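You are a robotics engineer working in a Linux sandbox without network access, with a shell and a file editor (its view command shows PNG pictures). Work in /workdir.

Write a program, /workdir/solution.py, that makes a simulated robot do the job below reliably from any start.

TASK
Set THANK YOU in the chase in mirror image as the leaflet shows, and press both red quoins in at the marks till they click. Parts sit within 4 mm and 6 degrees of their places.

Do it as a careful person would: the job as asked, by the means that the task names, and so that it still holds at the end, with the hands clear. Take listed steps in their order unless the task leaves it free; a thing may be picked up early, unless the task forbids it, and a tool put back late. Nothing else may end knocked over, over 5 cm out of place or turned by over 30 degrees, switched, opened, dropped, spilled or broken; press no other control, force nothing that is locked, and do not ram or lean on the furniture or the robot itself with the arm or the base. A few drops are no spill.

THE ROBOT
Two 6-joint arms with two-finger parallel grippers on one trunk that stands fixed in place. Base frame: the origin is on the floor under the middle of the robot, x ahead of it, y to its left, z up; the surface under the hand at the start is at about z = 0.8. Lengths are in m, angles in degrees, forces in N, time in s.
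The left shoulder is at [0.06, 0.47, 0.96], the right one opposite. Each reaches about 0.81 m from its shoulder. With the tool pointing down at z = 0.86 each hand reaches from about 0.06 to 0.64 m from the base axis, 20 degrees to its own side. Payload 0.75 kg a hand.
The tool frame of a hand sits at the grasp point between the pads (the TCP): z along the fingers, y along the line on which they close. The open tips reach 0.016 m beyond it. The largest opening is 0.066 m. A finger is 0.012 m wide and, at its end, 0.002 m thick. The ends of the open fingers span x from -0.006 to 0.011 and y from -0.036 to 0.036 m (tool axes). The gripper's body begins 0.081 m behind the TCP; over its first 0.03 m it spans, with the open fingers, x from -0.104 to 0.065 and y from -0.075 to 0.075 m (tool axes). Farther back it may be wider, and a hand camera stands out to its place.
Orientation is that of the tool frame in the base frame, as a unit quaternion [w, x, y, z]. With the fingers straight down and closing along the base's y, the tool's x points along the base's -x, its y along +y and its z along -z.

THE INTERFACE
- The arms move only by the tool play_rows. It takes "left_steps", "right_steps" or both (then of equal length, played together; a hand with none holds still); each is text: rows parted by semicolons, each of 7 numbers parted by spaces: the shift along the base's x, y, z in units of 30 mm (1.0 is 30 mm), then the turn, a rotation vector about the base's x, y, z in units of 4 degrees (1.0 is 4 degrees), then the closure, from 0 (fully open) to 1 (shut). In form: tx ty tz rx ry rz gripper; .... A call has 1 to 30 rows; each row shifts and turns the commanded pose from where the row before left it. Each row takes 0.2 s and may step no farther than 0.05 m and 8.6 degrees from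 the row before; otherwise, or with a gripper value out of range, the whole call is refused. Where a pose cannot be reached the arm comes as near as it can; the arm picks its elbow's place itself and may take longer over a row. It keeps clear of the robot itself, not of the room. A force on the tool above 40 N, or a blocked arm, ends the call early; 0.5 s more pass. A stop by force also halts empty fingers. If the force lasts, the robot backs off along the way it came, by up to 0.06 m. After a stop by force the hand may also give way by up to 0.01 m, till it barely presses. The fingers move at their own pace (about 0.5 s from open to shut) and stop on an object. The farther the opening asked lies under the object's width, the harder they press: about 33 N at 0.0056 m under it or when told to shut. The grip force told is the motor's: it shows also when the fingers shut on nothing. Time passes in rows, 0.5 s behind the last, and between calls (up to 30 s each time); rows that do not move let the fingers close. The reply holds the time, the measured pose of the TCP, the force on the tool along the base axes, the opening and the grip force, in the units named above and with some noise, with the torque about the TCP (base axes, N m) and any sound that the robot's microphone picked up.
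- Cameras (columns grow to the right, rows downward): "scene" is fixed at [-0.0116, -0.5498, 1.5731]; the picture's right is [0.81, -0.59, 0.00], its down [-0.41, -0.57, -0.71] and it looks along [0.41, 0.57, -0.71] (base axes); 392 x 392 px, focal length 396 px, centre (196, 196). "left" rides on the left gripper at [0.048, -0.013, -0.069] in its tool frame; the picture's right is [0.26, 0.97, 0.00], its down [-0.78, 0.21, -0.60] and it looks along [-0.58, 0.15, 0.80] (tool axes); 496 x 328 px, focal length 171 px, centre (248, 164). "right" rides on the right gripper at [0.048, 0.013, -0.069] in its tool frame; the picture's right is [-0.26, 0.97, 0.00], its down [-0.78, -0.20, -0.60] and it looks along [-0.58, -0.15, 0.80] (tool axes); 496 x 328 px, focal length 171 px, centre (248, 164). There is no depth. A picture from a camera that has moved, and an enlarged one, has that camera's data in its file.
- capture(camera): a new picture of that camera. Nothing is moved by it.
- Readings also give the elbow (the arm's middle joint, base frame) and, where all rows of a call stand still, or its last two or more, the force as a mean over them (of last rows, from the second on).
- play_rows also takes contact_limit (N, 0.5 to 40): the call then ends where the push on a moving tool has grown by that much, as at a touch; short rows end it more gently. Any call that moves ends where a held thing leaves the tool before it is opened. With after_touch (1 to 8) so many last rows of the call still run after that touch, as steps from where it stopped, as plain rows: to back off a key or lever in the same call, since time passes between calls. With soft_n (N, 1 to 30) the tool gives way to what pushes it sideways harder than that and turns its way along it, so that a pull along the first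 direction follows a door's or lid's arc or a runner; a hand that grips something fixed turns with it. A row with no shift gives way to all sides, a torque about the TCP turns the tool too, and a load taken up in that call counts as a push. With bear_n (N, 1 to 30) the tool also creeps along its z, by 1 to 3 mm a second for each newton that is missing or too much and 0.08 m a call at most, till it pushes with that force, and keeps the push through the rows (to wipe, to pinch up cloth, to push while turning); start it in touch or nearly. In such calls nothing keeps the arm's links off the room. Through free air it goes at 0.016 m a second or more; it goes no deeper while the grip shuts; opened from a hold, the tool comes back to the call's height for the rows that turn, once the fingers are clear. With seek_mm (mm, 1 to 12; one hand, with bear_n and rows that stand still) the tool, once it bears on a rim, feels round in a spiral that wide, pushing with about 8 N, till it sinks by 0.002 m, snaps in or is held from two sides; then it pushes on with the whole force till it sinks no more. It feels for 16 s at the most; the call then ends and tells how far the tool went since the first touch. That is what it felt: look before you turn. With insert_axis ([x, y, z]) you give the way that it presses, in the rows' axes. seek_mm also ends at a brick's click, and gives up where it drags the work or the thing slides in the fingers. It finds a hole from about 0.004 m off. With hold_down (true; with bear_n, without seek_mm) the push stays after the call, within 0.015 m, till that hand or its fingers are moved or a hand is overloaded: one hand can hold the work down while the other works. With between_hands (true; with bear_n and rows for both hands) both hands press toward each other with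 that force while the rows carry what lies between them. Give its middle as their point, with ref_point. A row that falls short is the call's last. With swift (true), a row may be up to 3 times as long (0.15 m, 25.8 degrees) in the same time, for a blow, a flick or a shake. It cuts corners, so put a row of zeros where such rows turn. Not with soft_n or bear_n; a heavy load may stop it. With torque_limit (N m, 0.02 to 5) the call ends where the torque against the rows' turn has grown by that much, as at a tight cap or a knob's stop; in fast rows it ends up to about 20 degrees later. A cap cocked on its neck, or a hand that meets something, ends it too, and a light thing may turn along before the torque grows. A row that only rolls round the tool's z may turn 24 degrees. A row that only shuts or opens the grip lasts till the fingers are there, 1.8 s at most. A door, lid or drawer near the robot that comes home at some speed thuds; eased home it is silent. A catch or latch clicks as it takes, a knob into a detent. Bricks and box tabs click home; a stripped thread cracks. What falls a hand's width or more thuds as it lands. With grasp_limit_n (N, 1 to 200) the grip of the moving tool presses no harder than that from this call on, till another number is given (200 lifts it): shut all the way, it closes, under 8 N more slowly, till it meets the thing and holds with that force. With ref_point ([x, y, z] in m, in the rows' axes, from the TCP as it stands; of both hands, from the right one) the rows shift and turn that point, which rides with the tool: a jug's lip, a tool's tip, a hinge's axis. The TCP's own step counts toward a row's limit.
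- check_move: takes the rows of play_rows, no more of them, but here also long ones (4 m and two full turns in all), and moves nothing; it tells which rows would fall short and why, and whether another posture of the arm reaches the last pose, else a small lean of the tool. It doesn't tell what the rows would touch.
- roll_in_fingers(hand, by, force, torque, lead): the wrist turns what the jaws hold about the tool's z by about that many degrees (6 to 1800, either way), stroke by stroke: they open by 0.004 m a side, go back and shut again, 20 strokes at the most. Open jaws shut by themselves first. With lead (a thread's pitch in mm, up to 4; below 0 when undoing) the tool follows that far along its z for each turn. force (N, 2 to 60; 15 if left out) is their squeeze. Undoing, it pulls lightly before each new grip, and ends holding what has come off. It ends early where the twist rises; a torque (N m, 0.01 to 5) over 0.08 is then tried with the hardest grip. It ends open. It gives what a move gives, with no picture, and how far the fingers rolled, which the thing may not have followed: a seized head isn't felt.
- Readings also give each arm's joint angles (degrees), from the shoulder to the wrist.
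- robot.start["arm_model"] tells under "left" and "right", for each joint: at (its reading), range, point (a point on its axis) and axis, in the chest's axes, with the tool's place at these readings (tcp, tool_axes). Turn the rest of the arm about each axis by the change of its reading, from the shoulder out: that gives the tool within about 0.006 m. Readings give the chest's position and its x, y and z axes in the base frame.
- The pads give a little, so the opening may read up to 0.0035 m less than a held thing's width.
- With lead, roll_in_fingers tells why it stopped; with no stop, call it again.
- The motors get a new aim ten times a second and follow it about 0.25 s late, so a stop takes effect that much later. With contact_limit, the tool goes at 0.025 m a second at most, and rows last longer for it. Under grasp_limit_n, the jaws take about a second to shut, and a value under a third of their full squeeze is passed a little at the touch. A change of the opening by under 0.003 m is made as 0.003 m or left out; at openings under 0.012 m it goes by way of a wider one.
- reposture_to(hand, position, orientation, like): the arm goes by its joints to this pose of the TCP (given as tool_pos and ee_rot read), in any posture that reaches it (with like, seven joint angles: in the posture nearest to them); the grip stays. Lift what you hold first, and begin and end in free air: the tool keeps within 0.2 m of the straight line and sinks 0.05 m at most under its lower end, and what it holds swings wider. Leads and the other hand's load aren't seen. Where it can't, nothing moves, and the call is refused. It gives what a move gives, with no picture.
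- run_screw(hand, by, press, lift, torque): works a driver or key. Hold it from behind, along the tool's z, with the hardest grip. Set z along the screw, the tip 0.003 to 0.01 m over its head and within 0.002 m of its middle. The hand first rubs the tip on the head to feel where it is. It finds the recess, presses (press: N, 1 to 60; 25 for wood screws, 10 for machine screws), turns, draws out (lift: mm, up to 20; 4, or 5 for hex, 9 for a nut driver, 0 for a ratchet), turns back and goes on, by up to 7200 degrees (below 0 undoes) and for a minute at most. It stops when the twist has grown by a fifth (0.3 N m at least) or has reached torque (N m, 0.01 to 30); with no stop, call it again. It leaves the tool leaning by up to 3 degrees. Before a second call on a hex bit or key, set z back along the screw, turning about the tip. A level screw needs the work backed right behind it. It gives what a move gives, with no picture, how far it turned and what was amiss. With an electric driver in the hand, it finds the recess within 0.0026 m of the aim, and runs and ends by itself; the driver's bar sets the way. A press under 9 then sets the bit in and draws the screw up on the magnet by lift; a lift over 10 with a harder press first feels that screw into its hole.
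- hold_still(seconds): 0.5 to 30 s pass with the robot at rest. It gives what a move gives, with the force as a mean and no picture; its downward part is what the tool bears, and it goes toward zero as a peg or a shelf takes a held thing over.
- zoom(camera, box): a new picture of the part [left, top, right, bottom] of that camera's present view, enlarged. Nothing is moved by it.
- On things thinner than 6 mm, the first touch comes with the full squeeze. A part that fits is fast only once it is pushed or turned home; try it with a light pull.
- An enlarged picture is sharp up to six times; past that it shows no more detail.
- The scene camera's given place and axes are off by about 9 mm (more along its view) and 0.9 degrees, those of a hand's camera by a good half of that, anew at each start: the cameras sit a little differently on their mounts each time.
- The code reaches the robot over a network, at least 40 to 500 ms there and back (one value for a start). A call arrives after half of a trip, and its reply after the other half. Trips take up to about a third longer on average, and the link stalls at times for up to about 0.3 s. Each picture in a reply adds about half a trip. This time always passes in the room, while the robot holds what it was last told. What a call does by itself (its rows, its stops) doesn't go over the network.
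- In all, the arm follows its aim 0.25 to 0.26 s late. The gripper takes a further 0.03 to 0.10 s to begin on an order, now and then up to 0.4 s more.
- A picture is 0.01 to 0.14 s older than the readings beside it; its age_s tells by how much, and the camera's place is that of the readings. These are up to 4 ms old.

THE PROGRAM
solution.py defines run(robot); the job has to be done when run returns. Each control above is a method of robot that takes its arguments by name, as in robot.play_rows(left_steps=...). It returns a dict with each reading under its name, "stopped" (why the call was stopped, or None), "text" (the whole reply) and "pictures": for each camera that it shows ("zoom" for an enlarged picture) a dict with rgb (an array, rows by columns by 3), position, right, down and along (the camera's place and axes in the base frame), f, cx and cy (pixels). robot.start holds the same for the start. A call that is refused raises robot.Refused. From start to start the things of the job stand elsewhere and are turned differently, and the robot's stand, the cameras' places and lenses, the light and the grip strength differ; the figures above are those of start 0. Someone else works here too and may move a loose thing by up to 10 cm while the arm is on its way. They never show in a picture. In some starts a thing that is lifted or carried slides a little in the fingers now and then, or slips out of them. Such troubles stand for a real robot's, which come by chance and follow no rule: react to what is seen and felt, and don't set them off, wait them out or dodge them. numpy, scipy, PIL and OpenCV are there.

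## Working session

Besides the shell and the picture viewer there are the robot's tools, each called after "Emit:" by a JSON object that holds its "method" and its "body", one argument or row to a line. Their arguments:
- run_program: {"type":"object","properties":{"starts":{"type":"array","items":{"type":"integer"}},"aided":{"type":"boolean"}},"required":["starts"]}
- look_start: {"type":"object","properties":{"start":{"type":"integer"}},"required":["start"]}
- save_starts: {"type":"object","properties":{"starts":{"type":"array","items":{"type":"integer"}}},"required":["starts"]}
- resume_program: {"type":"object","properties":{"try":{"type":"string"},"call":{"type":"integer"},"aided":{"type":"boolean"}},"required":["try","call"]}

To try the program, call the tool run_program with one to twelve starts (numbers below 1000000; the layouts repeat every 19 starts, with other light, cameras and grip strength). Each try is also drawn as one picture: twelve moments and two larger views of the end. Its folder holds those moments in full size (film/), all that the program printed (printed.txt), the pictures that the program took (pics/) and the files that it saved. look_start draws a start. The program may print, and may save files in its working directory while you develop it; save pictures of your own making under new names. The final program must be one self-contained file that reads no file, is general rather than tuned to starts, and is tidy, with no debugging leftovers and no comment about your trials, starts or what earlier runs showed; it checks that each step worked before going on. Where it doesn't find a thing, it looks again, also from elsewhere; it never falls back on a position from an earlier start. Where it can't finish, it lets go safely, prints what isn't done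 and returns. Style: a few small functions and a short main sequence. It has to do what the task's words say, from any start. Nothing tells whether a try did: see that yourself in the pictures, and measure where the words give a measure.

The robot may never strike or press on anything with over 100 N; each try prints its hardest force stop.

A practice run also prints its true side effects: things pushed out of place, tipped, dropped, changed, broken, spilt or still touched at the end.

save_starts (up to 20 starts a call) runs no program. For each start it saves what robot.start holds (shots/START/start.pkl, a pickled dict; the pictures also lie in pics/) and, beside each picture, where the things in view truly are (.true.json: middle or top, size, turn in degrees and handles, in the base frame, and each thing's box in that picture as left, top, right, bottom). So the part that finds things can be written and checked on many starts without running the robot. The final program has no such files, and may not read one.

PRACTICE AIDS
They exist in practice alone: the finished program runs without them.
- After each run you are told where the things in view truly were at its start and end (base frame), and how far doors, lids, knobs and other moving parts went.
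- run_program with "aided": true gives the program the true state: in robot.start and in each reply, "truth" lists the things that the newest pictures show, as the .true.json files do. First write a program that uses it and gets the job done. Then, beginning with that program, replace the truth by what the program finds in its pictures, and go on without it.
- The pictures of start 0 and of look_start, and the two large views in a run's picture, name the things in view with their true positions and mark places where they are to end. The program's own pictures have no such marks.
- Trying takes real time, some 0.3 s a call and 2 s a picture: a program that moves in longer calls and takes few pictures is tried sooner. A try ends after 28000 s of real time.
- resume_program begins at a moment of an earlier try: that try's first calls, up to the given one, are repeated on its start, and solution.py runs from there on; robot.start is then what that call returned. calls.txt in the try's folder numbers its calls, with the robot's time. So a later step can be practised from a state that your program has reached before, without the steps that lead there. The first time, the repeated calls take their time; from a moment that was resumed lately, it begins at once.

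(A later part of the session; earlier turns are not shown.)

```bash
cd /workdir; cat src/grasp.py; cat src/main.py
```

```text
from survey import *  #DEVIMPORT


# ---------------------------------------------------------------- planning how to hold a part

PAD = shift(3.5 * MM, 0, 14 * MM)  # the spot of the pads that is brought to a part's middle
LIMIT = 12  # the highest price of a plan
PLAY, GIVE = 5 * MM, 1.5 * MM  # how far the fingers open to let go; how far the pads give
BACKS = [shift(z=-depth) for depth in (0, 0.025, 0.05, 0.075)]  # a hand's way to or from a part in the air
Grips = collections.namedtuple("Grips", "poses widths prices")  # tool poses in a part's axes
Plan = collections.namedtuple("Plan", "price grip step", defaults=(np.inf, 0, None))


@functools.cache
def all_grips(kind):
    shape, rows = SHAPES[kind], []
    offsets = [(x, 300 * x * x) for x in np.linspace(-1, 1, 7) * (shape.size[0] / 2 - 16 * MM)] if shape.stick else [(0, 0), (-5 * MM, 0.7), (5 * MM, 0.7)]
    boxes = [shape.boxes[0] + [(0, 0, 0), (0, 0, 2.5 * MM)]] if kind == "border" else shape.boxes  # with its diamonds
    for (lo, hi), R in itertools.product(boxes, (QUARTERS[:, None] @ turn("y", np.arange(12) * 7.5 * DEG)).reshape(-1, 4, 4)):
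        width = abs(R[:3, 1]) @ (hi - lo)
        if width < 55 * MM and (abs(R[0, 2]) < 0.8 if shape.stick else abs(R[2, 1]) < 0.5):
            rows += [(shift(*(lo + hi) / 2 + (x, 0, 0)) @ R @ shift(z=-shallow * 4.5 * MM) @ inv(PAD), width, 0.6 * shallow + price)
                     for x, price in offsets for shallow in (0, 1) if x == 0 or abs(R[0, 1]) < 0.5]
    poses, widths, prices = map(np.array, zip(*rows))
    snug = clearance(shift(z=1) @ poses, hand_points(widths + 6 * MM), [Thing(kind, shift(z=1))]) > 2 * MM
    return Grips(poses[snug], widths[snug], prices[snug])


def affordable(grips):
    return Grips(*(column[grips.prices < LIMIT] for column in grips))


def effort(arm, *stages):
    """The price of tool poses that lean, have the camera low, lie near the limits of the arm or are like its setbacks."""
    price = np.full(stages[0].shape[:-2], np.inf)
    ok = stages[0][..., 2, 2] < -0.5
    strain = np.max([arm.strain(poses[ok]) for poses in stages], 0)
    price[ok] = np.where(strain < 1, strain ** 2, np.inf) + 2 * (1 + stages[0][ok][:, 2, 2]) + 3 * stages[0][ok][:, 2, 0].clip(None, 0) ** 2
    for pose in arm.setbacks:
        price[ok] += 0.7 * np.exp(-(((stages[0][ok] - pose) / (0.5, 0.5, 0.5, 0.07)) ** 2).sum((1, 2)))
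    return price


def vetted(prices, risks, slack=0):
    """Adds the risks to all prices that might come within slack of the lowest; the others become infinite."""
    order, result = np.argsort(prices, None)[:(prices < LIMIT).sum()][:6000], np.full(prices.shape, np.inf)
    for batch in np.array_split(order, len(order) // 200 + 1):
        if len(batch) and prices.flat[batch[0]] < result.min() + slack:
            index = np.unravel_index(batch, prices.shape)
            result[index] = prices[index] + risks(*index)
    return result


def least(prices):
    return np.unravel_index(prices.argmin(), prices.shape)


def picks(room, arm, part, grips=None, slack=3):
    """The grips that can take the part, priced, and for each one what take needs."""
    grips = grips or all_grips(part.kind)
    rolls, extras = np.array([0, 10, -10, 20, -20]) * DEG, np.array([22, 15, 9]) * MM
    poses = part.pose @ grips.poses[:, None] @ PAD @ turn("x", rolls) @ inv(PAD)
    prices = grips.prices[:, None] + effort(arm, poses, lifted(poses, 0.02)) + (3 + 100 * grips.widths[:, None]) * abs(rolls)
    openings = np.minimum(grips.widths[:, None] + extras, OPEN)
    prices = vetted(prices[..., None] + (0, 0.2, 0.6), lambda g, r, o: risk(poses[g, r], hand_points(openings[g, o]), room.things(part) + [part]), slack)
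    best = [(g, *least(prices[g])) for g in np.flatnonzero(prices.min((1, 2)) < LIMIT)]
    return affordable(grips._replace(prices=prices.min((1, 2)))), [(grips.poses[g], grips.widths[g], poses[g, r], openings[g, o]) for g, r, o in best]


def stations(room, arm, part, base):
    """Free places on the mats for the part at the base pose: the 50 with the most room that suit the arm best."""
    count, shape = 8000, part.shape
    mats = np.array([mat.pose for mat in room.mats])[RNG.integers(len(room.mats), size=count)]
    places = twist(RNG.uniform(-1, 1, (count, 6)) * (0.1, 0.16, 0, 0, 0, np.pi))
    places = lifted(mats @ places, MAT - TABLE)[(abs(apply(places @ base, shape.hull)[..., :2]) < (0.093, 0.15)).all((1, 2))]
    inward = arm.shoulder - places[:, :3, 3]
    suited = (((places @ base)[:, :3, 2] * inward).sum(1) > 0.6 * norm(inward, axis=1)) | (base[2, 2] > 0.5)  # a lying part shows its top to the arm
    space = gaps(places @ base, shape.edges[::3, 0], [thing for thing in room.things(part) if thing.kind != "mat"])[:-1].min(0)
    order = np.argsort(abs(norm(inward, axis=1) - 0.45) * RNG.random(len(places)) - 10 * space)
    return places[order[(suited & (space > 0.012))[order]][:50]]


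def rest_plans(room, arm, part, grips, side):
    """Ways to set the part down on a mat so that it comes to rest turned by side, with that pose; the cheapest first."""
    shape = part.shape
    base, size = seated(shape, side @ shift(*-shape.middle), 0), abs(side[:3, :3]) @ shape.size
    places, shares = stations(room, arm, part, base), np.array([0, 0.25, 0.45, 0.6, 0.72, -0.25, -0.45, -0.6, -0.72])
    tips = np.minimum(np.arctan2(size[1::-1], size[2]), 60 * DEG) * (size[1::-1] < 0.04)
    leans = seated(shape, np.r_[turn("x", shares * tips[0]), turn("y", shares * tips[1])] @ base, 0)
    keep = np.argsort(grips.prices)[:150]
    poses = (places[:, None] @ leans)[:, :, None] @ grips.poses[keep]
    prices = effort(arm, poses, lifted(poses, 0.03)) + grips.prices[keep] + 2.5 * np.tile(shares, 2)[:, None] ** 2
    prices = vetted(prices, lambda s, k, g: risk(poses[s, k, g], hand_points(grips.widths[keep[g]] + 3 * PLAY), room.things(part)), 1)
    for s in sorted(np.flatnonzero((prices < LIMIT).any((1, 2))), key=lambda s: prices[s].min()):
        k, g = least(prices[s])
        yield Plan(prices[s, k, g], keep[g], functools.partial(set_down, room, arm, places[s] @ leans[k], places[s] @ base)), places[s] @ base


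def pass_plan(room, arm, part, grips, takes):
    """The best way to pass the part to the other hand, which is to hold it by one of the takes."""
    taker = room.other(arm)
    apart = inv(grips.poses)[:, None] @ takes.poses
    hand = [Thing("hand", shift(z=1))]
    prices = grips.prices[:, None] + takes.prices + np.where(norm((inv(PAD) @ apart @ PAD)[..., :3, 3], axis=-1) > 0.04, 0, np.inf)
    prices = vetted(prices, lambda g, t: sum(
        risk(shift(z=1) @ apart[g, t] @ back, hand_points(takes.widths[t] + 0.03), hand)
        + risk(shift(z=1) @ inv(apart[g, t]) @ back, hand_points(grips.widths[g] + 0.03), hand) for back in BACKS), 1)
    air = frame(Rotation.random(3000, RNG).as_matrix(), RNG.uniform((0.26, -0.08, 0.94), (0.42, 0.08, 1.0), (3000, 3)))
    best = Plan()
    for g, t in zip(*np.unravel_index(np.argsort(prices, None)[:min(40, (prices < LIMIT).sum())], prices.shape)):
        mine, theirs = air @ grips.poses[g], air @ takes.poses[t]
        strain = np.max([arm.strain(mine), arm.strain(mine @ shift(z=-0.06)), taker.strain(theirs), taker.strain(theirs @ shift(z=-0.08))], 0)
        crossing = (mine[:, 1, 2] - theirs[:, 1, 2]) * np.sign(arm.shoulder[1])
        total = prices[g, t] + np.where((strain < 1) & (crossing < -0.5), strain ** 2, np.inf) + np.maximum(mine, theirs)[:, 2, 2] + 0.7
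        total += 2 * sum(np.exp(-(((poses - pose) / (0.5, 0.5, 0.5, 0.1)) ** 2).sum((1, 2))) for hand, poses in [(arm, mine), (taker, theirs)] for pose in hand.setbacks)
        total = vetted(total, lambda i: sum(risk(lifted(poses[i], -0.02), hand_points(OPEN), room.things(part)) for poses in (mine, theirs)))
        if total.min() < best.price:
            best = Plan(total.min(), g, functools.partial(hand_over, room, arm, air[total.argmin()], takes.poses[t], takes.widths[t]))
    return best


# ---------------------------------------------------------------- handling a part

Hold = collections.namedtuple("Hold", "part grip width first slop")  # first: the grip as it was taken; slop: how unsure that is


def go(arm, *poses, **how):
    if not arm.move(*poses, **how):
        raise Trouble(f"the {arm.name} arm was stopped")


def misreading(room, views, part):
    """Where the views show a part's face to be another loose block's, or to lie otherwise: that block and the pose; else None."""
    if part.kind not in [*GLYPHS, "border"]:
        return None
    middle = shift(z=BODY * MM / 2)
    turns = middle @ np.array([np.eye(4), turn("y", np.pi), turn("z", np.pi), turn("x", np.pi)]) @ inv(middle)
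    others = [other for other in room.loose if other.kind != part.kind and other.kind in likes(part.kind)]
    guesses = [(other, part.pose @ move) for other in [part] + others for move in turns]
    merits = [merit(views, other.shape, refine(views, other.shape, pose, MM * other.shape.lever)[0][None], 0.7 * MM)[0] for other, pose in guesses]
    note("glyph", part.kind, merits[0], np.round(np.array(merits[1:4]) - merits[0]), max(merits[4:] + [-99]) - merits[0], "MISREAD" * int(max(merits) > merits[0] + 10 * len(views)))  #DEV
    return guesses[np.argmax(merits)] if max(merits) > merits[0] + 10 * len(views) else None


def correct(part, other, pose):
    part.kind, other.kind, part.pose = other.kind, part.kind, pose


def spot(room, arm, part, mishaps=()):
    """Takes a close look at a loose part; tells whether it was about where it was thought to be."""
    up = abs(part.pose[2, :3]) > 0.7
    level = abs(part.pose[2, :3]).max() > 0.9999
    sigma = np.r_[np.where(up, 1.5, 2.5) * MM, np.minimum(np.where(level & ~up, 0.7, 3) * DEG, 3 * MM * part.shape.lever[3:])]
    view = arm.look(WIDE)
    pose, seen, jumped = track([view], part, room.things(part, room.clutter), sigma, mishaps)
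    if seen < (0.42 if jumped else 0.28):
        room.lose(part)
        raise Trouble(f"the {part.kind} part is not where it was")
    part.pose = pose
    reading = misreading(room, [view], part)
    if reading:
        correct(part, *reading)
    return not (reading or jumped)


def holding(arm):
    return -2.5 * MM < arm.width + GIVE - arm.held.width < 3 * MM


def feel(arm, views, others=()):
    """Measures how the part sits in the fingers; a second view is one from the side, which tells more."""
    part, _, _, first, slop = arm.held
    if not holding(arm):
        raise Trouble(f"the {part.kind} part is not in the fingers")
    part.pose, across = arm.pose @ inv(first), abs(first[:3, 1]) > 0.7
    free = 3 if len(views) > 1 else slop
    sigma = np.r_[np.where(across, 0.3 * slop, free) * MM, np.where(across, 1.25 * free, 0.5 * slop) * DEG]
    swings = first @ PAD @ turn("y", np.array([-30, -15, 15, 30]) * DEG) @ inv(first @ PAD)
    part.pose, _, jumped = track(views, part, others, sigma, swings)
    grip = inv(part.pose) @ arm.pose
    arm.held = arm.held._replace(grip=grip, first=grip if jumped or len(views) > 1 else first, slop=2 if jumped else slop)


def clasp(arm, part, grip, width, slop):
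    """Shuts the fingers on the part, which then lies flat between them; tells whether it does."""
    opening = arm.opening
    arm.grip(0)
    off = untwist(inv(grip @ PAD) @ inv(part.pose) @ arm.pose @ PAD)
    note("clasp", part.kind, (arm.width + GIVE) / MM, (off / np.repeat([MM, DEG], 3)).round(1))  #DEV
    grip = grip @ PAD @ twist(off * (1, 0, 1, 0.3, 1, 0)) @ inv(PAD)
    arm.held = Hold(part, grip, width, grip, slop)
    if not holding(arm):
        let_go(arm, opening - arm.width)
    return bool(arm.held)


def take(room, arm, part, grip, width, pose, opening):
    offset, arm.opening = inv(part.pose) @ pose, opening
    room.travel(arm, pose @ shift(z=-0.045))
    if spot(room, arm, part):
        go(arm, part.pose @ offset @ shift(z=-0.012), part.pose @ offset, pace=0.012)
        if not clasp(arm, part, grip, width, 1):
            room.lose(part)
            raise Trouble(f"the fingers missed the {part.kind} part")
        go(arm, lifted(arm.pose, 0.015), arm.raised(arm.pose, arm.pose[2, 3] + 0.05), pace=0.02, touch=True)
        feel(arm, [arm.look(WIDE)])


def let_go(arm, play, away=None):
    """Opens the fingers by play and draws them away, by default along themselves."""
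    away = -0.045 * arm.pose[:3, 2] if away is None else away
    arm.grip(arm.width + GIVE + play)
    arm.held = None
    arm.move(frame(p=0.45 * away) @ arm.pose, frame(p=away) @ arm.pose, pace=0.012)


def topplings(shape, angles):
    """The moves in which an upright part tips over one of its long lower edges."""
    return [shift(y=way * shape.size[1] / 2) @ turn("x", -way * angle * DEG) @ shift(y=-way * shape.size[1] / 2)
            for way in (-1, 1) for angle in angles]


def set_down(room, arm, pose, rest):
    part = arm.held.part
    room.detours += 1
    room.travel(arm, lifted(pose @ arm.held.grip, 0.03))
    feel(arm, [arm.look(WIDE)])
    go(arm, lifted(pose @ arm.held.grip, 0.006), lifted(pose @ arm.held.grip, -2 * MM), pace=0.01, touch=True)
    let_go(arm, 3 * PLAY)
    part.pose = rest
    spot(room, arm, part, topplings(part.shape, [90]))
    bed(room, part)


def put_aside(room, arm):
    """Sets the held part down on a mat, upright if that can be done."""
    grips = Grips(arm.held.grip[None], np.array([arm.held.width]), np.zeros(1))
    for side in QUARTERS[np.argsort(-QUARTERS[:, 2, 2], kind="stable")[:20]]:
        for plan, _ in rest_plans(room, arm, arm.held.part, grips, side):
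            return plan.step()


def hand_over(room, arm, pose, grip, width):
    taker, part = room.other(arm), arm.held.part
    room.detours += 1
    room.travel(arm, pose @ arm.held.grip)
    feel(arm, [arm.look(WIDE)])
    taker.opening = width + 0.03
    room.travel(taker, part.pose @ grip @ shift(z=-0.07), alone=False)
    go(taker, part.pose @ grip @ shift(z=-0.03))
    part.pose = track([taker.look(WIDE)], part, [Thing("hand", arm.pose)], np.r_[[3 * MM] * 3, [1.2 * DEG] * 3])[0]
    go(taker, part.pose @ grip @ shift(z=-0.01), part.pose @ grip, pace=0.012)
    if not clasp(taker, part, grip, width, 1.5):
        raise Trouble(f"the other hand missed the {part.kind} part")
    let_go(arm, 0.03, -0.06 * arm.pose[:3, 2])
from form import *  #DEVIMPORT


# ---------------------------------------------------------------- the job

def persist(room, step):
    for _ in range(3):
        try:
            return step(room)
        except Trouble as trouble:
            note("TROUBLE", trouble)  #DEV
            recover(room)
    raise Failure(f"the step '{step.__name__}' did not succeed")


def retire(room):
    """Sets down what is still held and takes both hands out of the work."""
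    for arm in room.arms:
        if arm.held:
            put_aside(room, arm)
    for arm in list(room.busy):
        room.travel(arm, room.rest_pose(arm), alone=False)


def run(robot):
    room = Room(robot)
    room = Room(Counted(robot))  #DEV
    record('start',start={k:v for k,v in robot.start.items() if k!='pictures'},pics=[robot.start['pictures'][h] for h in SHOULDERS])  #DEV
    for step in (calibrate, survey, *[set_next] * PARTS):
        try:
            persist(room, step)
            record('cal',chase=room.chase.pose) if step is calibrate else snapshot(room)  #DEV
        except (Failure, robot.Refused) as failure:
            print(f"Not done: {failure}; {PARTS - len(room.placed)} of {PARTS} parts are not set, and the form is not locked.")
            break
        except Exception as e: note(traceback.format_exc());print('error',e);break  #DEV
    try: overview(room,room.arms[0],apply(room.chase.pose,room.chase.shape.hull),2)  #DEV
    except Exception: pass  #DEV
    try:
        persist(room, retire)
    except (Failure, robot.Refused) as failure:
        print(f"The hands are not clear: {failure}.")
    print(len(room.placed),round(time.time()-_T0))  #DEV
```

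```bash
cd /workdir; cat src/room.py src/survey.py
```

```text
from arm import *  #DEVIMPORT


# ---------------------------------------------------------------- keeping clear

class Trouble(Exception):
    """A step did not work out, but may be tried again."""


class Failure(Exception):
    """The job can't be finished."""


def grid(lo, hi, step):
    """Points on the surface of a box."""
    points = np.array(list(itertools.product(*[np.linspace(a, b, int((b - a) / step) + 2) for a, b in zip(lo, hi)])))
    return points[((points == lo) | (points == hi)).any(1)]


HAND_BOXES = np.array([[(-100, -23, -122), (-25, 23, -88)], [(22, -23, -82), (62, 23, -60)],
                       [(-16, -74, -84), (22, 74, -62)], [(-30, -28, -215), (28, 28, -84)]]) * MM
HAND_POINTS = np.concatenate([grid(lo - 3 * MM, hi + 3 * MM, 0.035) for lo, hi in HAND_BOXES])
FINGER_POINTS = np.array([(x, y, z) for z in (16, 13, 10, 7, 4, 1, -3, -8, -14, -24, -39, -55)
                          for a, b, thick in [[np.interp(-z, -np.array(FINGER)[:, 0], column) for column in np.array(FINGER).T[1:]]]
                          for x in np.linspace(a, b, 3) for y in (0.1 * (16 - z), thick)]) * MM
SPINE = np.outer((0, 0.1, 0.2), (0, 0, -1))
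MARGINS = collections.defaultdict(lambda: 5, table=2.5, mat=2.5, chase=3, clutter=10, leaflet=10, hand=12)  # mm
SHAPES["hand"] = Shape(99)
SHAPES["hand"].boxes = [*HAND_BOXES, *np.array([[(-7, -20, 0), (12, 20, 16)], [(-13, -27, -14), (15, 27, 0)], [(-22, -42, -62), (27, 42, -14)]]) * MM]


def finger_points(opening):
    finger = FINGER_POINTS + np.multiply.outer(opening, [(0, 0.5, 0)])
    return np.concatenate([finger, finger * (1, -1, 1)], -2)


def hand_points(opening):
    return np.concatenate([finger_points(opening), np.broadcast_to(HAND_POINTS, np.shape(opening) + HAND_POINTS.shape)], -2)


def gaps(poses, points, things):
    """How far the points, carried at each pose, stay from each thing and from the table (at most 30 mm)."""
    world = apply(poses, points)
    result, columns = np.full((len(things) + 1, len(poses)), 0.03), world.reshape(-1, 3).T.copy()
    result[-1] = np.minimum(world[..., 2].min(1) - TABLE, 0.03)
    for row, thing in zip(result, things):
        outline = apply(thing.pose, thing.shape.hull)
        near = np.flatnonzero(columns[2] < outline[:, 2].max() + 0.03)
        for column, ends in zip(columns[:2], outline.T):
            near = near[abs(column[near] - (ends.max() + ends.min()) / 2) < np.ptp(ends) / 2 + 0.03]
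        np.minimum.at(row, near // world.shape[1], distances(apply(inv(thing.pose), columns[:, near].T), thing.shape.boxes))
    return result


def clearance(poses, points, things):
    return gaps(poses, points, things).min(0)


def risk(poses, points, things):
    """The price of coming nearer to things than their margins."""
    margins = np.array([[MARGINS[thing.kind]] for thing in things] + [[MARGINS["table"]]]) * MM
    return 3 * ((1 - gaps(poses, points, things) / margins).clip(0) ** 2).sum(0)


def sight(cameras, points, distance):
    """How well each hand camera sees each point, from each of six sides."""
    x, y, z = np.moveaxis(apply(inv(cameras), points), -1, 0)
    inside = ramp(abs(x), 0.9 * z, 0.75 * z) * ramp(y, -0.95 * z, -0.8 * z) * ramp(y, 0.05 * z, -0.08 * z) * (z > 0)
    rays = cameras[:, None, :3, 3] - points
    spans = norm(rays, axis=-1)
    sides = turn("z", np.arange(6) * np.pi / 3)[:, :3, :3] @ (0.8, 0, 0.6)
    return (inside * np.minimum(distance / spans, 1) ** 3)[..., None] * (rays / spans[..., None] @ sides.T).clip(0) ** 3


def spread(lo, hi, height, step=0.04):
    """A level grid of points between two corners."""
    return np.array(list(itertools.product(*[np.linspace(a, b, int((b - a) / step) + 2) for a, b in zip(lo, hi)], [height])))


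def lifted(poses, height):
    return shift(z=height) @ poses


class Room:
    """The two arms and what is known of the things round them."""

    def __init__(self, robot):
        self.arms = [Arm(robot, name) for name in SHOULDERS]
        self.chase = self.leaflet = self.clutter = None
        self.astray, self.unchecked = False, None  # whether the chase has to be sought; the arm that has just set a part
        self.detours = 0  # how often the present part has been set down or passed on
        self.mats, self.loose, self.placed, self.lost, self.busy = [], [], [], [], set(self.arms)

    def things(self, *but):
        but += tuple(arm.held.part for arm in self.arms if arm.held)
        return [t for t in [self.chase, self.leaflet, self.clutter] + self.mats + self.loose + self.placed if t and t not in but]

    def other(self, arm):
        return self.arms[arm is self.arms[0]]

    def move_chase(self, pose):
        for part in self.placed:
            part.pose = pose @ inv(self.chase.pose) @ part.pose
        self.chase.pose = pose

    def lose(self, part):
        self.loose, self.placed = ([thing for thing in things if thing is not part] for things in (self.loose, self.placed))
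        self.lost.append(part)

    def moving_points(self, arm):
        points = hand_points(arm.opening if not arm.held else arm.width)
        return points if not arm.held else np.r_[points, apply(inv(arm.held.grip), arm.held.part.shape.edges[::4, 0])]

    def rest_pose(self, arm):
        return shift(0.27, 0.9 * arm.shoulder[1], 1.02) @ turn("y", np.pi)

    def travel(self, arm, goal, alone=True):
        """Goes to the goal by the lowest clear way; if it is to be alone, the other arm makes room first."""
        other = self.other(arm)
        if alone and other in self.busy:
            self.travel(other, self.rest_pose(other), alone=False)
            self.busy.remove(other)
        self.busy.add(arm)
        ways = [[goal]] + [[arm.raised(arm.pose, z), arm.raised(goal, z), goal] for z in (0.89, 0.93, 1.0)]
        ways.append([arm.raised(arm.pose, 0.96), self.rest_pose(arm), arm.raised(goal, 0.96), goal])
        things, shortfalls = self.things() + [Thing("hand", other.pose)], []
        for way in ways:
            q = np.array([arm.q] + [arm.joints(pose) for pose in way]) + arm.errors[:6]
            path = forward(np.concatenate([np.linspace(a, b, 24) for a, b in zip(q, q[1:])]), arm.shoulder)
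            gap = clearance(path, self.moving_points(arm), things)
            shortfalls.append(max(min(gap[0], gap[-1], 0.025) - gap.min() - 2 * MM, 0))
        note("travel", arm.name, np.array(shortfalls) / MM)  #DEV
        if not arm.move(*ways[np.argmin(shortfalls)]):
            raise Trouble(f"the {arm.name} arm was stopped on its way")

    def face(self, arm, points, views=(), distance=0.2, roll=None, beside=None):
        """Brings the camera to where it sees the most of the points that the views don't show well yet;
        with the other hand's pose as beside, it keeps off that hand and looks along the line on which it closes."""
        count, slopes = 6000, (0, 0.7) if beside is None else (0.5, 1)
        aims = points[RNG.integers(len(points), size=(count, 2))].mean(1)
        cameras = (frame(p=aims) @ turn("z", RNG.uniform(0, 2 * np.pi, count)) @ turn("y", np.pi - RNG.uniform(*slopes, count))
                   @ frame(p=RNG.uniform(1, 1.5, (count, 1)) * (0, 0, -distance)) @ turn("z", RNG.uniform(0, 2 * np.pi, count)) @ turn("x", -0.35))
        poses = cameras @ inv(arm.mount)
        easy = arm.strain(poses) < 0.9
        cameras, poses = cameras[easy], poses[easy]
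        before = 0.15 + sum((sight(view.camera[None], points, distance) for view in views), np.zeros((1, 1, 1)))
        gain = (np.log1p(sight(cameras, points, distance) / before) / before.mean(2, keepdims=True)).mean((1, 2))
        q = arm.joints(poses)
        gain *= np.exp(-0.05 * norm(q - arm.q, axis=1) - 0.1 * arm.strain(poses) - (0 if roll is None else (q[:, 5] - roll) ** 2))
        if beside is not None:
            rays, (mine, theirs) = cameras[:, :3, 3] - points.mean(0), (apply(hand, SPINE) for hand in (poses, beside))
            gain *= (rays @ beside[:3, 1] / norm(rays, axis=1)) ** 4
            gain *= (norm(mine[:, :, None] - theirs, axis=-1).min((1, 2)) > 0.21) & ((mine - theirs)[:, -1, 1] * np.sign(arm.shoulder[1]) > 0.15)
        best = poses[np.argsort(-gain)[:min(300, np.count_nonzero(gain))]]
        best = best[clearance(best, self.moving_points(arm), self.things()) > 0.028] if len(best) else best
        note("face", arm.name, len(best), beside is not None) if beside is not None or not len(best) else 0  #DEV
        if len(best):
            self.travel(arm, best[0], alone=beside is None)
        elif beside is None:
            raise Trouble("there is no pose to look from")
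from calib import *  #DEVIMPORT


# ---------------------------------------------------------------- looking over the table

STOCK = {"left": [*"THANKYOU", "heart", "heart", "quoin", "quoin"],
         "right": ["side"] * 2 + ["border"] * 2 + ["spacer"] * 3 + ["blue"]}


def zone(room, arm):
    """The corners of the stretch of table where this arm's parts lie."""
    near, far = ((-0.17, 0.09), (0.19, 0.56)) if arm.name == "left" else ((-0.19, -0.55), (0.16, -0.08))
    return room.chase.pose[:2, 3] + near, room.chase.pose[:2, 3] + far


def look_round(room, arm, points, views, count, distance=0.22):
    """Adds so many looks at the points, each from a new side, to the views."""
    for _ in range(count):
        room.face(arm, points, views, distance)
        views.append(arm.look())


def find_leaflet(room, views):
    shape, count = SHAPES["leaflet"], 20000
    foot = frame(p=room.leaflet.pose[:3, 3] + RNG.normal(size=(count, 3)) * (0.04, 0.04, 0))
    poses = foot @ turn("z", RNG.normal(-np.pi / 2, 0.08, count)) @ turn("x", 62 * DEG)
    poses = climb(views, shape, poses, [5], 1, 2)
    pose = polish(views, shape, poses[0][np.argsort(-poses[1])[:10]], 3 * MM)
    note("leaflet", pose[:3, 3] - room.chase.pose[:3, 3], np.arctan2(pose[1, 0], pose[0, 0]) / DEG, np.arccos(pose[2, 2]) / DEG, support(views, shape, pose))  #DEV
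    if support(views, shape, pose)[0] > 0.3:
        room.leaflet.pose = flat(pose, pose[2, 3]) @ turn("x", 62 * DEG)


def find_flat(views, shape, pose, off, turned):
    """The pose of a thing that lies flat on the table, about so far off and so much turned from the given one."""
    poses = pose @ twist(RNG.normal(size=(int(4e5 * off), 6)) * (off, off, 0, 0, 0, turned))
    poses, merits = climb(views, shape, poses, [5], 1, 3)
    poses, merits = climb(views, shape, poses[np.argsort(-merits)[:20]], (4, 3, 2, 1.4), every=2, free=np.array([1, 1, 0.3, 0, 0, 1]))
    pose = refine(views, shape, poses[merits.argmax()], np.array([10, 10, 2, 5, 5, 50]) * MM, (4, 3, 2))[0]
    note("flat", pose[:3, 3], support(views, shape, pose))  #DEV
    return flat(pose)


def doubtful(views, part):
    rivals = [merit for kind, (merit, _) in part.readings.items() if kind != part.kind]
    return part.readings[part.kind][0] - max(rivals + [0]) < 25 or support(views, part.shape, part.pose)[0] < 0.38


def missing(wanted, parts):
    return list((collections.Counter(wanted) - collections.Counter(part.kind for part in parts)).elements())


def bed(room, part):
    """Lays a part that seems to lie nearly flat exactly on the mat, the chase or the table."""
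    pose = levelled(part.shape, part.pose[None])[0]
    raised = any(distances(apply(inv(thing.pose), part.middle[None]) * (1, 1, 0), thing.shape.boxes) < MM for thing in room.mats + [room.chase])
    pose = seated(part.shape, pose, MAT if raised else TABLE)
    rises = (apply(part.pose, part.shape.hull) - apply(pose, part.shape.hull))[:, 2]
    if np.ptp(rises) < 3.5 * MM and abs(rises.mean()) < 4 * MM:
        part.pose = pose


def gather(room, arm, wanted, lo, hi, views, level=LOW):
    """Finds the wanted parts between lo and hi, with more looks for the missing and the doubtful ones."""
    known, parts = [thing for thing in room.things() if thing.kind not in ("mat", "clutter")], []
    for again in range(4):
        if missing(wanted, parts):
            look_round(room, arm, spread(lo, hi, 0.82), views, 3 * (again > 0))
            parts = assign(parts + find_parts(views, missing(wanted, parts), lo, hi, known + parts, level), wanted)
        unsure = [part for part in parts if doubtful(views, part)] * (again < 2)
        note("gather", "missing", missing(wanted, parts), "unsure", [part.kind for part in unsure])  #DEV
        for part in unsure:
            look_round(room, arm, apply(part.pose, part.shape.hull), views, 2, 0.14)
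        parts = assign([reread(views, likes(part.kind), part.shape, part.pose) if part in unsure else part for part in parts], wanted)
    for part in parts:
        bed(room, part)
    room.loose += parts
    return parts


def search(room, part):
    """Looks for a lost part round the place where it was last seen, on top of the form, and farther off."""
    last, form = part.middle[:2], room.chase.pose[:2, 3]
    for place, radius, level in [(last, 0.12, LOW), (form, 0.11, HIGH), (last, 0.2, LOW), (last, 0.32, LOW)]:
        arm = min(room.arms, key=lambda arm: norm(arm.shoulder[:2] - place))
        lo, hi, views = np.maximum(place - radius, (0.15, -0.7)), np.minimum(place + radius, (0.72, 0.7)), []
        look_round(room, arm, spread(lo, hi, 0.82), views, 5, 0.2)
        if gather(room, arm, [part.kind], lo, hi, views, level):
            return room.lost.remove(part)
    raise Failure(f"a {part.kind} part is lost")


def filled_chase(room):
    """The shape of the chase without what the parts in it hide, and with the colours of their tops."""
    shape = copy.copy(room.chase.shape)
    if room.placed:
        shape.edges = shape.edges[abs(shape.edges[:, 0, :2]).max(1) > 0.085]
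    for part in room.placed:
        top = np.flatnonzero(part.shape.skin[:, 1, 2] > 0.5)[::5]
        places = apply(inv(room.chase.pose) @ part.pose, part.shape.skin[top, 0])
        shape.skin = np.r_[shape.skin, np.stack([places, part.shape.skin[top, 1]], 1)]
        shape.colour = np.r_[shape.colour, np.where(part.shape.colour[top] < 3, COLOURS.index("type"), part.shape.colour[top])]
    return shape


def follow_chase(room, arm):
    """Finds the chase anew, since it may have been moved."""
    views, place, shape = [], room.chase.pose[:2, 3], filled_chase(room)
    for off in (0.05, 0.07, 0.09, 0.12):
        look_round(room, arm, spread(place - 2.5 * off, place + 2.5 * off, TABLE), views, 3, 0.26)
        pose = find_flat(views, shape, flat(room.chase.pose), off, 5 * off)
        if support(views, shape, pose)[0] > 0.36:
            room.astray = False
            return room.move_chase(pose)
    raise Failure("the chase is lost")


def survey(room):
    room.mats, room.loose, room.lost = [], [], []
    for arm in room.arms[::-1]:
        (lo, hi), views = zone(room, arm), []
        look_round(room, arm, spread(lo, hi, 0.82), views, 8 if arm.name == "left" else 6)
        middle = shift(*room.chase.pose[:2, 3] + (0.01, 0.3 * np.sign(arm.shoulder[1])), TABLE)
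        room.mats.append(Thing("mat", find_flat(views, SHAPES["mat"], middle, 0.03, 0.06)))
        if arm.name == "right":
            find_leaflet(room, views)
        else:
            room.clutter = Thing("clutter", shift(*room.mats[-1].pose[:3, 3] + (0.248, -0.14, 0)))
        found = gather(room, arm, STOCK[arm.name], lo, hi, views)
        room.lost += [Thing(kind, middle) for kind in missing(STOCK[arm.name], found)]
```

```bash
cd /workdir; cat src/arm.py src/calib.py
```

```text
from find import *  #DEVIMPORT


# ---------------------------------------------------------------- the arms

SHOULDERS = {"left": np.array([0.06, 0.47, 0.96]), "right": np.array([0.06, -0.47, 0.96])}
UPPER, BEND, FOREARM, HAND = np.hypot(0.06, 0.3), np.arctan2(0.06, 0.3), 0.3, 0.2
SLACK = np.array([0.12, 0.9, 0.35, 0.13, 0.15, 0.18]) * DEG  # how far friction holds each joint behind its aim
STIFFNESS = np.array([1.2, 4.6, 4.4, 0.95, 1.8, 0.6]) / DEG  # N m a radian
BULGES = np.array([(-104, 0, -120), (65, 0, -70), (0, 75, -80), (0, -75, -80), (0, 0, -200)]) * MM  # of the hand
OPEN, TIP = 66 * MM, np.array([3.5, 0, 16]) * MM
FINGER = [(16, -1.4, 8.4, 2), (1, -6.7, 11.4, 8.8), (-14, -12, 14.4, 15.5), (-39, -19, 19, 26), (-55, -22, 27, 30)]  # z, x, x, y
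WIDE, NEAR = [0, 0, 496, 328], [93, 0, 403, 205]  # boxes of a hand camera's picture


def forward(q, shoulder):
    q = np.moveaxis(q, -1, 0)
    return (shift(*shoulder) @ turn("z", q[0]) @ turn("y", q[1]) @ shift(0.06, 0, 0.3) @ turn("y", q[2]) @ shift(z=FOREARM)
            @ turn("z", q[3]) @ turn("y", q[4]) @ turn("z", q[5]) @ shift(z=HAND))


def backward(M, shoulder):
    """Joint angles for tool poses; a pose out of reach gives a straight elbow."""
    x, y, z = np.moveaxis(M[..., :3, 3] - HAND * M[..., :3, 2] - shoulder, -1, 0)
    waist = np.arctan2(y, x)
    elbow = np.arccos(np.clip((x * x + y * y + z * z - UPPER ** 2 - FOREARM ** 2) / (2 * UPPER * FOREARM), -1, 1))
    pitch = np.arctan2(np.hypot(x, y), z) - np.arctan2(FOREARM * np.sin(elbow), UPPER + FOREARM * np.cos(elbow))
    W = turn("y", -pitch - elbow) @ turn("z", -waist) @ M
    return np.stack([waist, pitch - BEND, elbow + BEND, np.arctan2(W[..., 1, 2], W[..., 0, 2]),
                     np.arccos(np.clip(W[..., 2, 2], -1, 1)), np.arctan2(W[..., 2, 1], -W[..., 2, 0])], -1)


def sag(q):
    """How far gravity holds each joint off its aim."""
    forearm = turn("y", q[1] + q[2]) @ turn("z", q[3])
    hand = (forearm @ turn("y", q[4]))[:3, 2]
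    return DEG * np.array([0, -1.2 * np.sin(q[1]) - 0.43 * forearm[0, 2], -0.44 * forearm[0, 2] - 0.58 * hand[0],
                           0.4 * np.cross(forearm[:3, 2], hand)[2], 0.22 * np.cross(forearm[:3, 1], hand)[2], 0])


def camera_of(picture):
    axes = np.array([picture["right"], picture["down"], picture["along"]]).T
    return frame(Rotation.from_matrix(axes).as_matrix(), picture["position"])


class Arm:
    """One arm with its hand and camera. Poses given to it and by it are true ones, as far as it is calibrated."""

    def __init__(self, robot, name):
        self.robot, self.name, self.shoulder = robot, name, SHOULDERS[name]
        self.errors = np.zeros(12)  # of the joints' readings and of the camera's mount
        self.moves, self.balance, self.opening, self.held = 0, np.zeros(3), OPEN, None
        self.snapped, self.setbacks = False, []  # whether a snap was heard; poses at which things went wrong
        self.aim = self.read(robot.start)
        self.given_mount = inv(self.aim) @ camera_of(robot.start["pictures"][name])

    def call(self, control, **arguments):
        reply = getattr(self.robot, control)(**arguments)
        heard(reply)  #DEV
        self.snapped |= "snap" in reply["text"]
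        return reply

    def read(self, reply):
        w, x, y, z = reply[self.name + "_ee_rot"]
        tool = frame(Rotation.from_quat([x, y, z, w]).as_matrix(), reply[self.name + "_tool_pos"])
        self.q, self.width = backward(tool, self.shoulder), reply[self.name + "_width"]
        return tool

    @property
    def pose(self):
        return forward(self.q + self.errors[:6], self.shoulder)

    @property
    def mount(self):
        return self.given_mount @ twist(self.errors[6:])

    def joints(self, poses):
        return backward(poses, self.shoulder) - self.errors[:6]

    def strain(self, poses):
        """0 for an easy pose, 1 at the limit of what the arm can reach."""
        q = np.moveaxis(self.joints(poses), -1, 0) / DEG
        off_trunk = (apply(poses, BULGES) - (0, 9, 0.83)).max(-1).min(-1)
        limits = [(0.19 - off_trunk) / 0.025, (abs(q[0]) - 70) / 30, (q[1] - 50) / 17, (-q[1] - 15) / 20, (65 - q[2]) / 26, (q[2] - 125) / 20,
                  (abs(q[3]) - 60) / 50, (q[4] - 105) / 16, (35 - q[4]) / 20, (abs(q[5]) - 150) / 17]
        return np.max(limits, 0).clip(0)

    def raised(self, pose, height):
        """The pose lifted to that height, and drawn toward the shoulder as far as reach demands."""
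        inward = (self.shoulder - pose[:3, 3]) * (1, 1, 0)
        options = frame(p=np.linspace(0, 0.2, 41)[:, None] * inward + (0, 0, max(height - pose[2, 3], 0))) @ pose
        return options[np.argmin(self.strain(options).clip(1) + np.linspace(0, 0.1, 41))]

    def play(self, aims):
        """Sends the joints through the aims; tells whether all of it ran."""
        rows, ok = [], True
        for pose in forward(np.array(aims), self.shoulder):
            move, spin = pose[:3, 3] - self.aim[:3, 3], untwist(pose @ inv(self.aim))[3:] / DEG
            count = int(max(norm(move) / 0.049, norm(spin) / 8.5)) + 1
            row = [*move / count / 0.03, *spin / count / 4, np.clip(1 - self.opening / OPEN, 0, 1)]
            rows, self.aim = rows + [" ".join(f"{x:.6f}" for x in row)] * count, pose
        while rows and ok:
            reply = self.call("play_rows", **{self.name + "_steps": ";".join(rows[:30])})
            rows, tool = rows[30:], self.read(reply)
            ok = not reply["stopped"] and "out of reach" not in reply["text"]
        if not ok:
            self.aim, self.moves = tool, 0
        return ok

    def move(self, *poses, pace=0.04, touch=False):
        """Goes through the poses at pace (m a row), leading each joint by its sag and friction."""
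        aims, q = [], self.q
        for pose in poses:
            step = self.joints(pose) - q
            length = max(norm(pose[:3, 3] - forward(q + self.errors[:6], self.shoulder)[:3, 3]),
                         0.3 * norm(untwist(inv(forward(q + self.errors[:6], self.shoulder)) @ pose)[3:]), 0.2 * abs(step).max())
            count, lead = int(length / pace) + 2, SLACK * np.sign(step) * (abs(step) > 0.03 * DEG)
            shares = np.minimum(np.arange(1, count + 1) / (count - 0.7), 1)
            aims += [q + 0.7 * lead] * (pace < 0.02) + [q + lead + share * step for share in shares]
            q = q + step
        ok = self.play([aim + sag(aim) for aim in aims + [aims[-1], q]])
        record("move", arm=self.name, goal=q, q=self.q, aim=q + sag(q), touch=touch, step=step, rows=len(aims))  #DEV
        if ok and not touch:  # the rows are relative: learn where the command truly stands
            self.moves += 1
            miss = np.clip(self.q - q, -DEG, DEG) * (lead != 0)
            self.aim = forward(q + sag(q) + miss * max(1 / self.moves, 0.3), self.shoulder)
            return abs(self.q - q).max() < 2.5 * DEG or self.moves < 4
        return ok

    def bear(self, point, forces):
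        """Pushes down at a point with one force after the other, till a snap is heard, and lets up; tells whether the point stood firm."""
        q, tip = self.q, inv(self.pose) @ (*point, 1)
        levers = ((forward(q + 1e-4 * np.eye(6), self.shoulder) - forward(q, self.shoulder)) @ tip)[:, 2] / 1e-4
        for force in forces:
            ran = self.play([q + sag(q) - force * levers / STIFFNESS] * 4)
            firm = (abs(self.pose @ tip - (*point, 1))[:3] < np.array([5, 5, 9]) * MM).all()
            note("force", force, (self.pose @ tip - (*point, 1))[:3] / MM)  #DEV
            if self.snapped or not (ran and firm):
                break
        note("bear", force, self.snapped, (forward(self.q, self.shoulder) - forward(q, self.shoulder))[:3] @ tip / MM)  #DEV
        self.play([self.q + sag(self.q)] * 2)
        return firm

    def grip(self, opening):
        self.opening = opening
        self.play([backward(self.aim, self.shoulder)])

    def picture(self, box=NEAR):
        if box is WIDE:
            reply = self.call("capture", camera=self.name)
            record("truth", truth=reply.get("truth"))  #DEV
            return reply["pictures"][self.name]
        return self.call("zoom", camera=self.name, box=box)["pictures"]["zoom"]

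    def angles(self, picture):
        return backward(camera_of(picture) @ inv(self.given_mount), self.shoulder)

    def view(self, picture, margin=2 * MM):
        """The picture with its true camera, and with the fingers masked."""
        view = View(picture, forward(self.angles(picture) + self.errors[:6], self.shoulder) @ self.mount, None, self.balance)
        for side, pair in itertools.product((-1, 1), zip(FINGER, FINGER[1:] + [(-75, -22, 27, 30)])):
            points = np.concatenate([corners((a, 0.1 * (16 - z), z), (b, y, z)) for z, a, b, y in pair]) * MM + (0, self.width / 2, 0)
            points = (points * (1, side, 1))[:, None] + corners([-margin] * 3, [margin] * 3)
            view.mask(apply(inv(self.mount), points.reshape(-1, 3)))
        return view

    def look(self, box=NEAR):
        picture = self.picture(box)
        record("look", arm=self.name, picture=picture, errors=self.errors, mount=self.given_mount, width=self.width, balance=self.balance)  #DEV
        return self.view(picture, 1.2 * MM)
from room import *  #DEVIMPORT


# ---------------------------------------------------------------- the chase, and calibration on it

def polish(views, shape, poses, scatter, rounds=3, count=12):
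    """Fits the edges again and again from poses scattered round the best one so far."""
    for _ in range(rounds):
        poses = np.array([refine(views, shape, pose, 10 * MM * shape.lever, (4, 3, 2))[0] for pose in poses])
        poses = jiggled(shape, poses[[merit(views, shape, poses, MM).argmax()]], scatter * shape.lever, count)[0]
    return poses[0]


def spot_chase(view, place, radius):
    """Searches a picture for the chase round a place; gives its pose, or None."""
    shape, count = SHAPES["chase"], 12000
    poses = frame(p=place + RNG.uniform(-1, 1, (count, 3)) * (radius, radius, 0.015)) @ turn("z", RNG.uniform(0, 2 * np.pi, count))
    poses = poses @ twist(RNG.normal(size=(count, 6)) * (0, 0, 0, 0.04, 0.04, 0))
    merits = np.concatenate([merit([view], shape, part, 8 * MM, 5) + 0.3 * view.score(shape, part, 8 * MM, 9)[1] for part in np.array_split(poses, 12)])
    poses, merits = climb([view], shape, poses[np.argsort(-merits)[:40]], (8, 6, 6, 4, 4))
    poses = (poses[np.argsort(-merits)[:5], None] @ turn("z", np.arange(4) * np.pi / 2)).reshape(-1, 4, 4)
    poses, merits = climb([view], shape, poses, (4, 3, 3, 2, 2), every=2)
    pose = polish([view], shape, poses[np.argsort(-merits)[:8]], 3 * MM)
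    edges, _, seen = support([view], shape, pose)
    note("chase", view.camera[:3, 3], pose[:3, 3], support([view], shape, pose))  #DEV
    return pose if edges > 0.45 and seen > 0.25 * len(shape.edges) else None


def flat(pose, height=TABLE):
    return shift(*pose[:2, 3], height) @ turn("z", np.arctan2(pose[1, 0], pose[0, 0]))


def set_chase(room, pose):
    room.chase = Thing("chase", flat(pose))
    if not room.leaflet:
        room.leaflet = Thing("leaflet", shift(pose[0, 3] + 0.12, pose[1, 3] - 0.26, TABLE + 5 * MM) @ turn("z", -np.pi / 2) @ turn("x", 64 * DEG))


def find_chase(room):
    place, views = np.array([0.45, 0.05, TABLE]), []
    for arm in room.arms * 3:
        room.face(arm, spread(place[:2] - 0.2, place[:2] + 0.2, TABLE), views, 0.36)
        views.append(arm.view(arm.picture(WIDE), 6 * MM))
        pose = spot_chase(views[-1], place, 0.22)
        if pose is not None:
            return set_chase(room, pose)
    raise Failure("the chase was not found")


def see_fingers(arm, pictures):
    """The tool's pose in its camera's axes, from the outline of the open fingers."""
    blend = np.mean([picture["rgb"] for picture in pictures], (0, 3))
    dark = np.percentile(blend[240:], 30) + 15
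    shape = SHAPES["fingers"]
    views = [View(dict(pictures[0], rgb=np.dstack([blend.clip(dark, dark + 50)] * 3)), arm.given_mount)]
    poses = jiggled(shape, np.eye(4)[None], np.r_[[6 * MM] * 3, [0.3 * DEG] * 3], 20000)[0]
    poses = poses[np.argsort(-merit(views, shape, poses, 1.5 * MM))[:30]]
    poses, _ = climb(views, shape, poses, (2, 1.4, 1, 1, 0.7, 0.5), every=1, free=np.repeat([1, 0.1], 3))
    fits = [refine(views, shape, pose, np.r_[[5 * MM] * 3, [1 * DEG] * 3], (1.5, 1, 1)) for pose in poses]
    pose, firmness = max(fits, key=lambda fit: merit(views, shape, fit[0][None], 0.3 * MM)[0])
    note("fingers", untwist(pose) / np.repeat([MM, DEG], 3), support(views, shape, pose, 0.3 * MM))  #DEV
    return inv(arm.given_mount) @ pose, firmness


def fit_errors(room, sights):
    """Joint and mount errors of both arms, and the chase's pose, that explain the sights; gives each one's misfit."""
    sigma = np.r_[np.tile(np.r_[np.array([1, 0.8, 0.8, 2.2, 2, 2.2]) * DEG, 3 * MM, 3 * MM, 5 * MM, [0.45 * DEG] * 3], 2), 1, 1, 1]
    floor = np.diag(np.repeat([0.3 * MM, 0.05 * DEG], 3) ** 2)
    weights = [np.linalg.cholesky(inv(inv(firmness + np.eye(6)) + floor)).T for *_, firmness in sights]

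    def misfits(x):
        for i, arm in enumerate(room.arms):
            arm.errors = (x * sigma)[12 * i:12 * i + 12]
        chase = shift(x[24], x[25]) @ room.chase.pose @ turn("z", x[26])
        return np.array([weight @ untwist(inv(arm.mount @ seen) @ (np.eye(4) if q is None else inv(forward(q + arm.errors[:6], arm.shoulder)) @ chase))
                         for (arm, q, seen, _), weight in zip(sights, weights)])

    x = np.zeros(27)
    for scale in (100, 30, 10, 5, 3, 3):
        r = misfits(x)
        trust = np.repeat(1 / (1 + (r ** 2).mean(1) / scale ** 2), 6)
        J = np.array([(misfits(x + step) - r).ravel() / 1e-5 * trust for step in np.eye(27) * 1e-5]).T
        x -= np.linalg.solve(J.T @ J + np.eye(27), J.T @ (trust * r.ravel()) + x)
    r = misfits(x)
    set_chase(room, shift(x[24], x[25]) @ room.chase.pose @ turn("z", x[26]))
    return np.sqrt((r ** 2).mean(1))


def balance_colours(arm, views, chase):
    """Sets the camera's colour cast and brightness from the grey frame of the chase."""
    grey = chase.shape.skin[chase.shape.colour == COLOURS.index("iron"), 0]
    logs = []
    for view in views:
        uv = view.pixels(apply(inv(view.camera) @ chase.pose, grey))[None]
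        logs += list(view.sample(view.log, uv)[view.sample(view.free, uv) > 0.99])
    logs = np.array(logs)
    arm.balance = arm.balance + np.median(logs - logs[:, 1:2], 0) + np.percentile(logs[:, 1], 30) - 4.25


def solve_calibration(room, shots):
    shape, fingers, sights = SHAPES["chase"], [], []
    for arm in room.arms:
        fingers.append((arm, None, *see_fingers(arm, [picture for a, picture in shots if a is arm])))
        arm.errors = np.r_[arm.errors[:6], untwist(inv(fingers[-1][2] @ arm.given_mount))]
    for again in (False, True):
        sights = []
        for arm, picture in shots:
            view = arm.view(picture)
            pose = room.chase.pose if again else spot_chase(view, room.chase.pose[:3, 3], 0.06)
            if pose is not None:
                pose, firmness = refine([view], shape, pose, 0.01 * shape.lever, (3, 2, 2))
                sights += [(arm, arm.angles(picture), inv(view.camera) @ pose, firmness)] * int(support([view], shape, pose)[0] > 0.45)
        misfit = fit_errors(room, sights + fingers)
        note("misfit", misfit)  #DEV
    good = [sum(a is arm and m < 2.5 for (a, *_), m in zip(sights, misfit)) for arm in room.arms]
    return min(good) >= 5 and misfit[-2:].max() < 4


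def calibrate(room):
    """Looks at the chase from several sides with both hands until the looks agree."""
    for _ in range(3):
        find_chase(room)
        shots = []
        for arm in room.arms:
            views = []
            for roll, distance in [(0, 0.26), (70, 0.2), (150, 0.26), (110, 0.18), (-70, 0.26), (-150, 0.2)]:
                room.face(arm, apply(room.chase.pose, spread((-0.09, -0.09), (0.09, 0.09), 0.018)), views, distance, roll * DEG)
                shots.append((arm, arm.picture(WIDE)))
                views.append(arm.view(shots[-1][1]))
        record("shots", shots=[(a.name, p) for a, p in shots], chase=room.chase.pose)  #DEV
        if solve_calibration(room, shots):
            for arm in room.arms:
                balance_colours(arm, [arm.view(picture) for a, picture in shots if a is arm], room.chase)
            return
    raise Failure("the cameras could not be calibrated")
```

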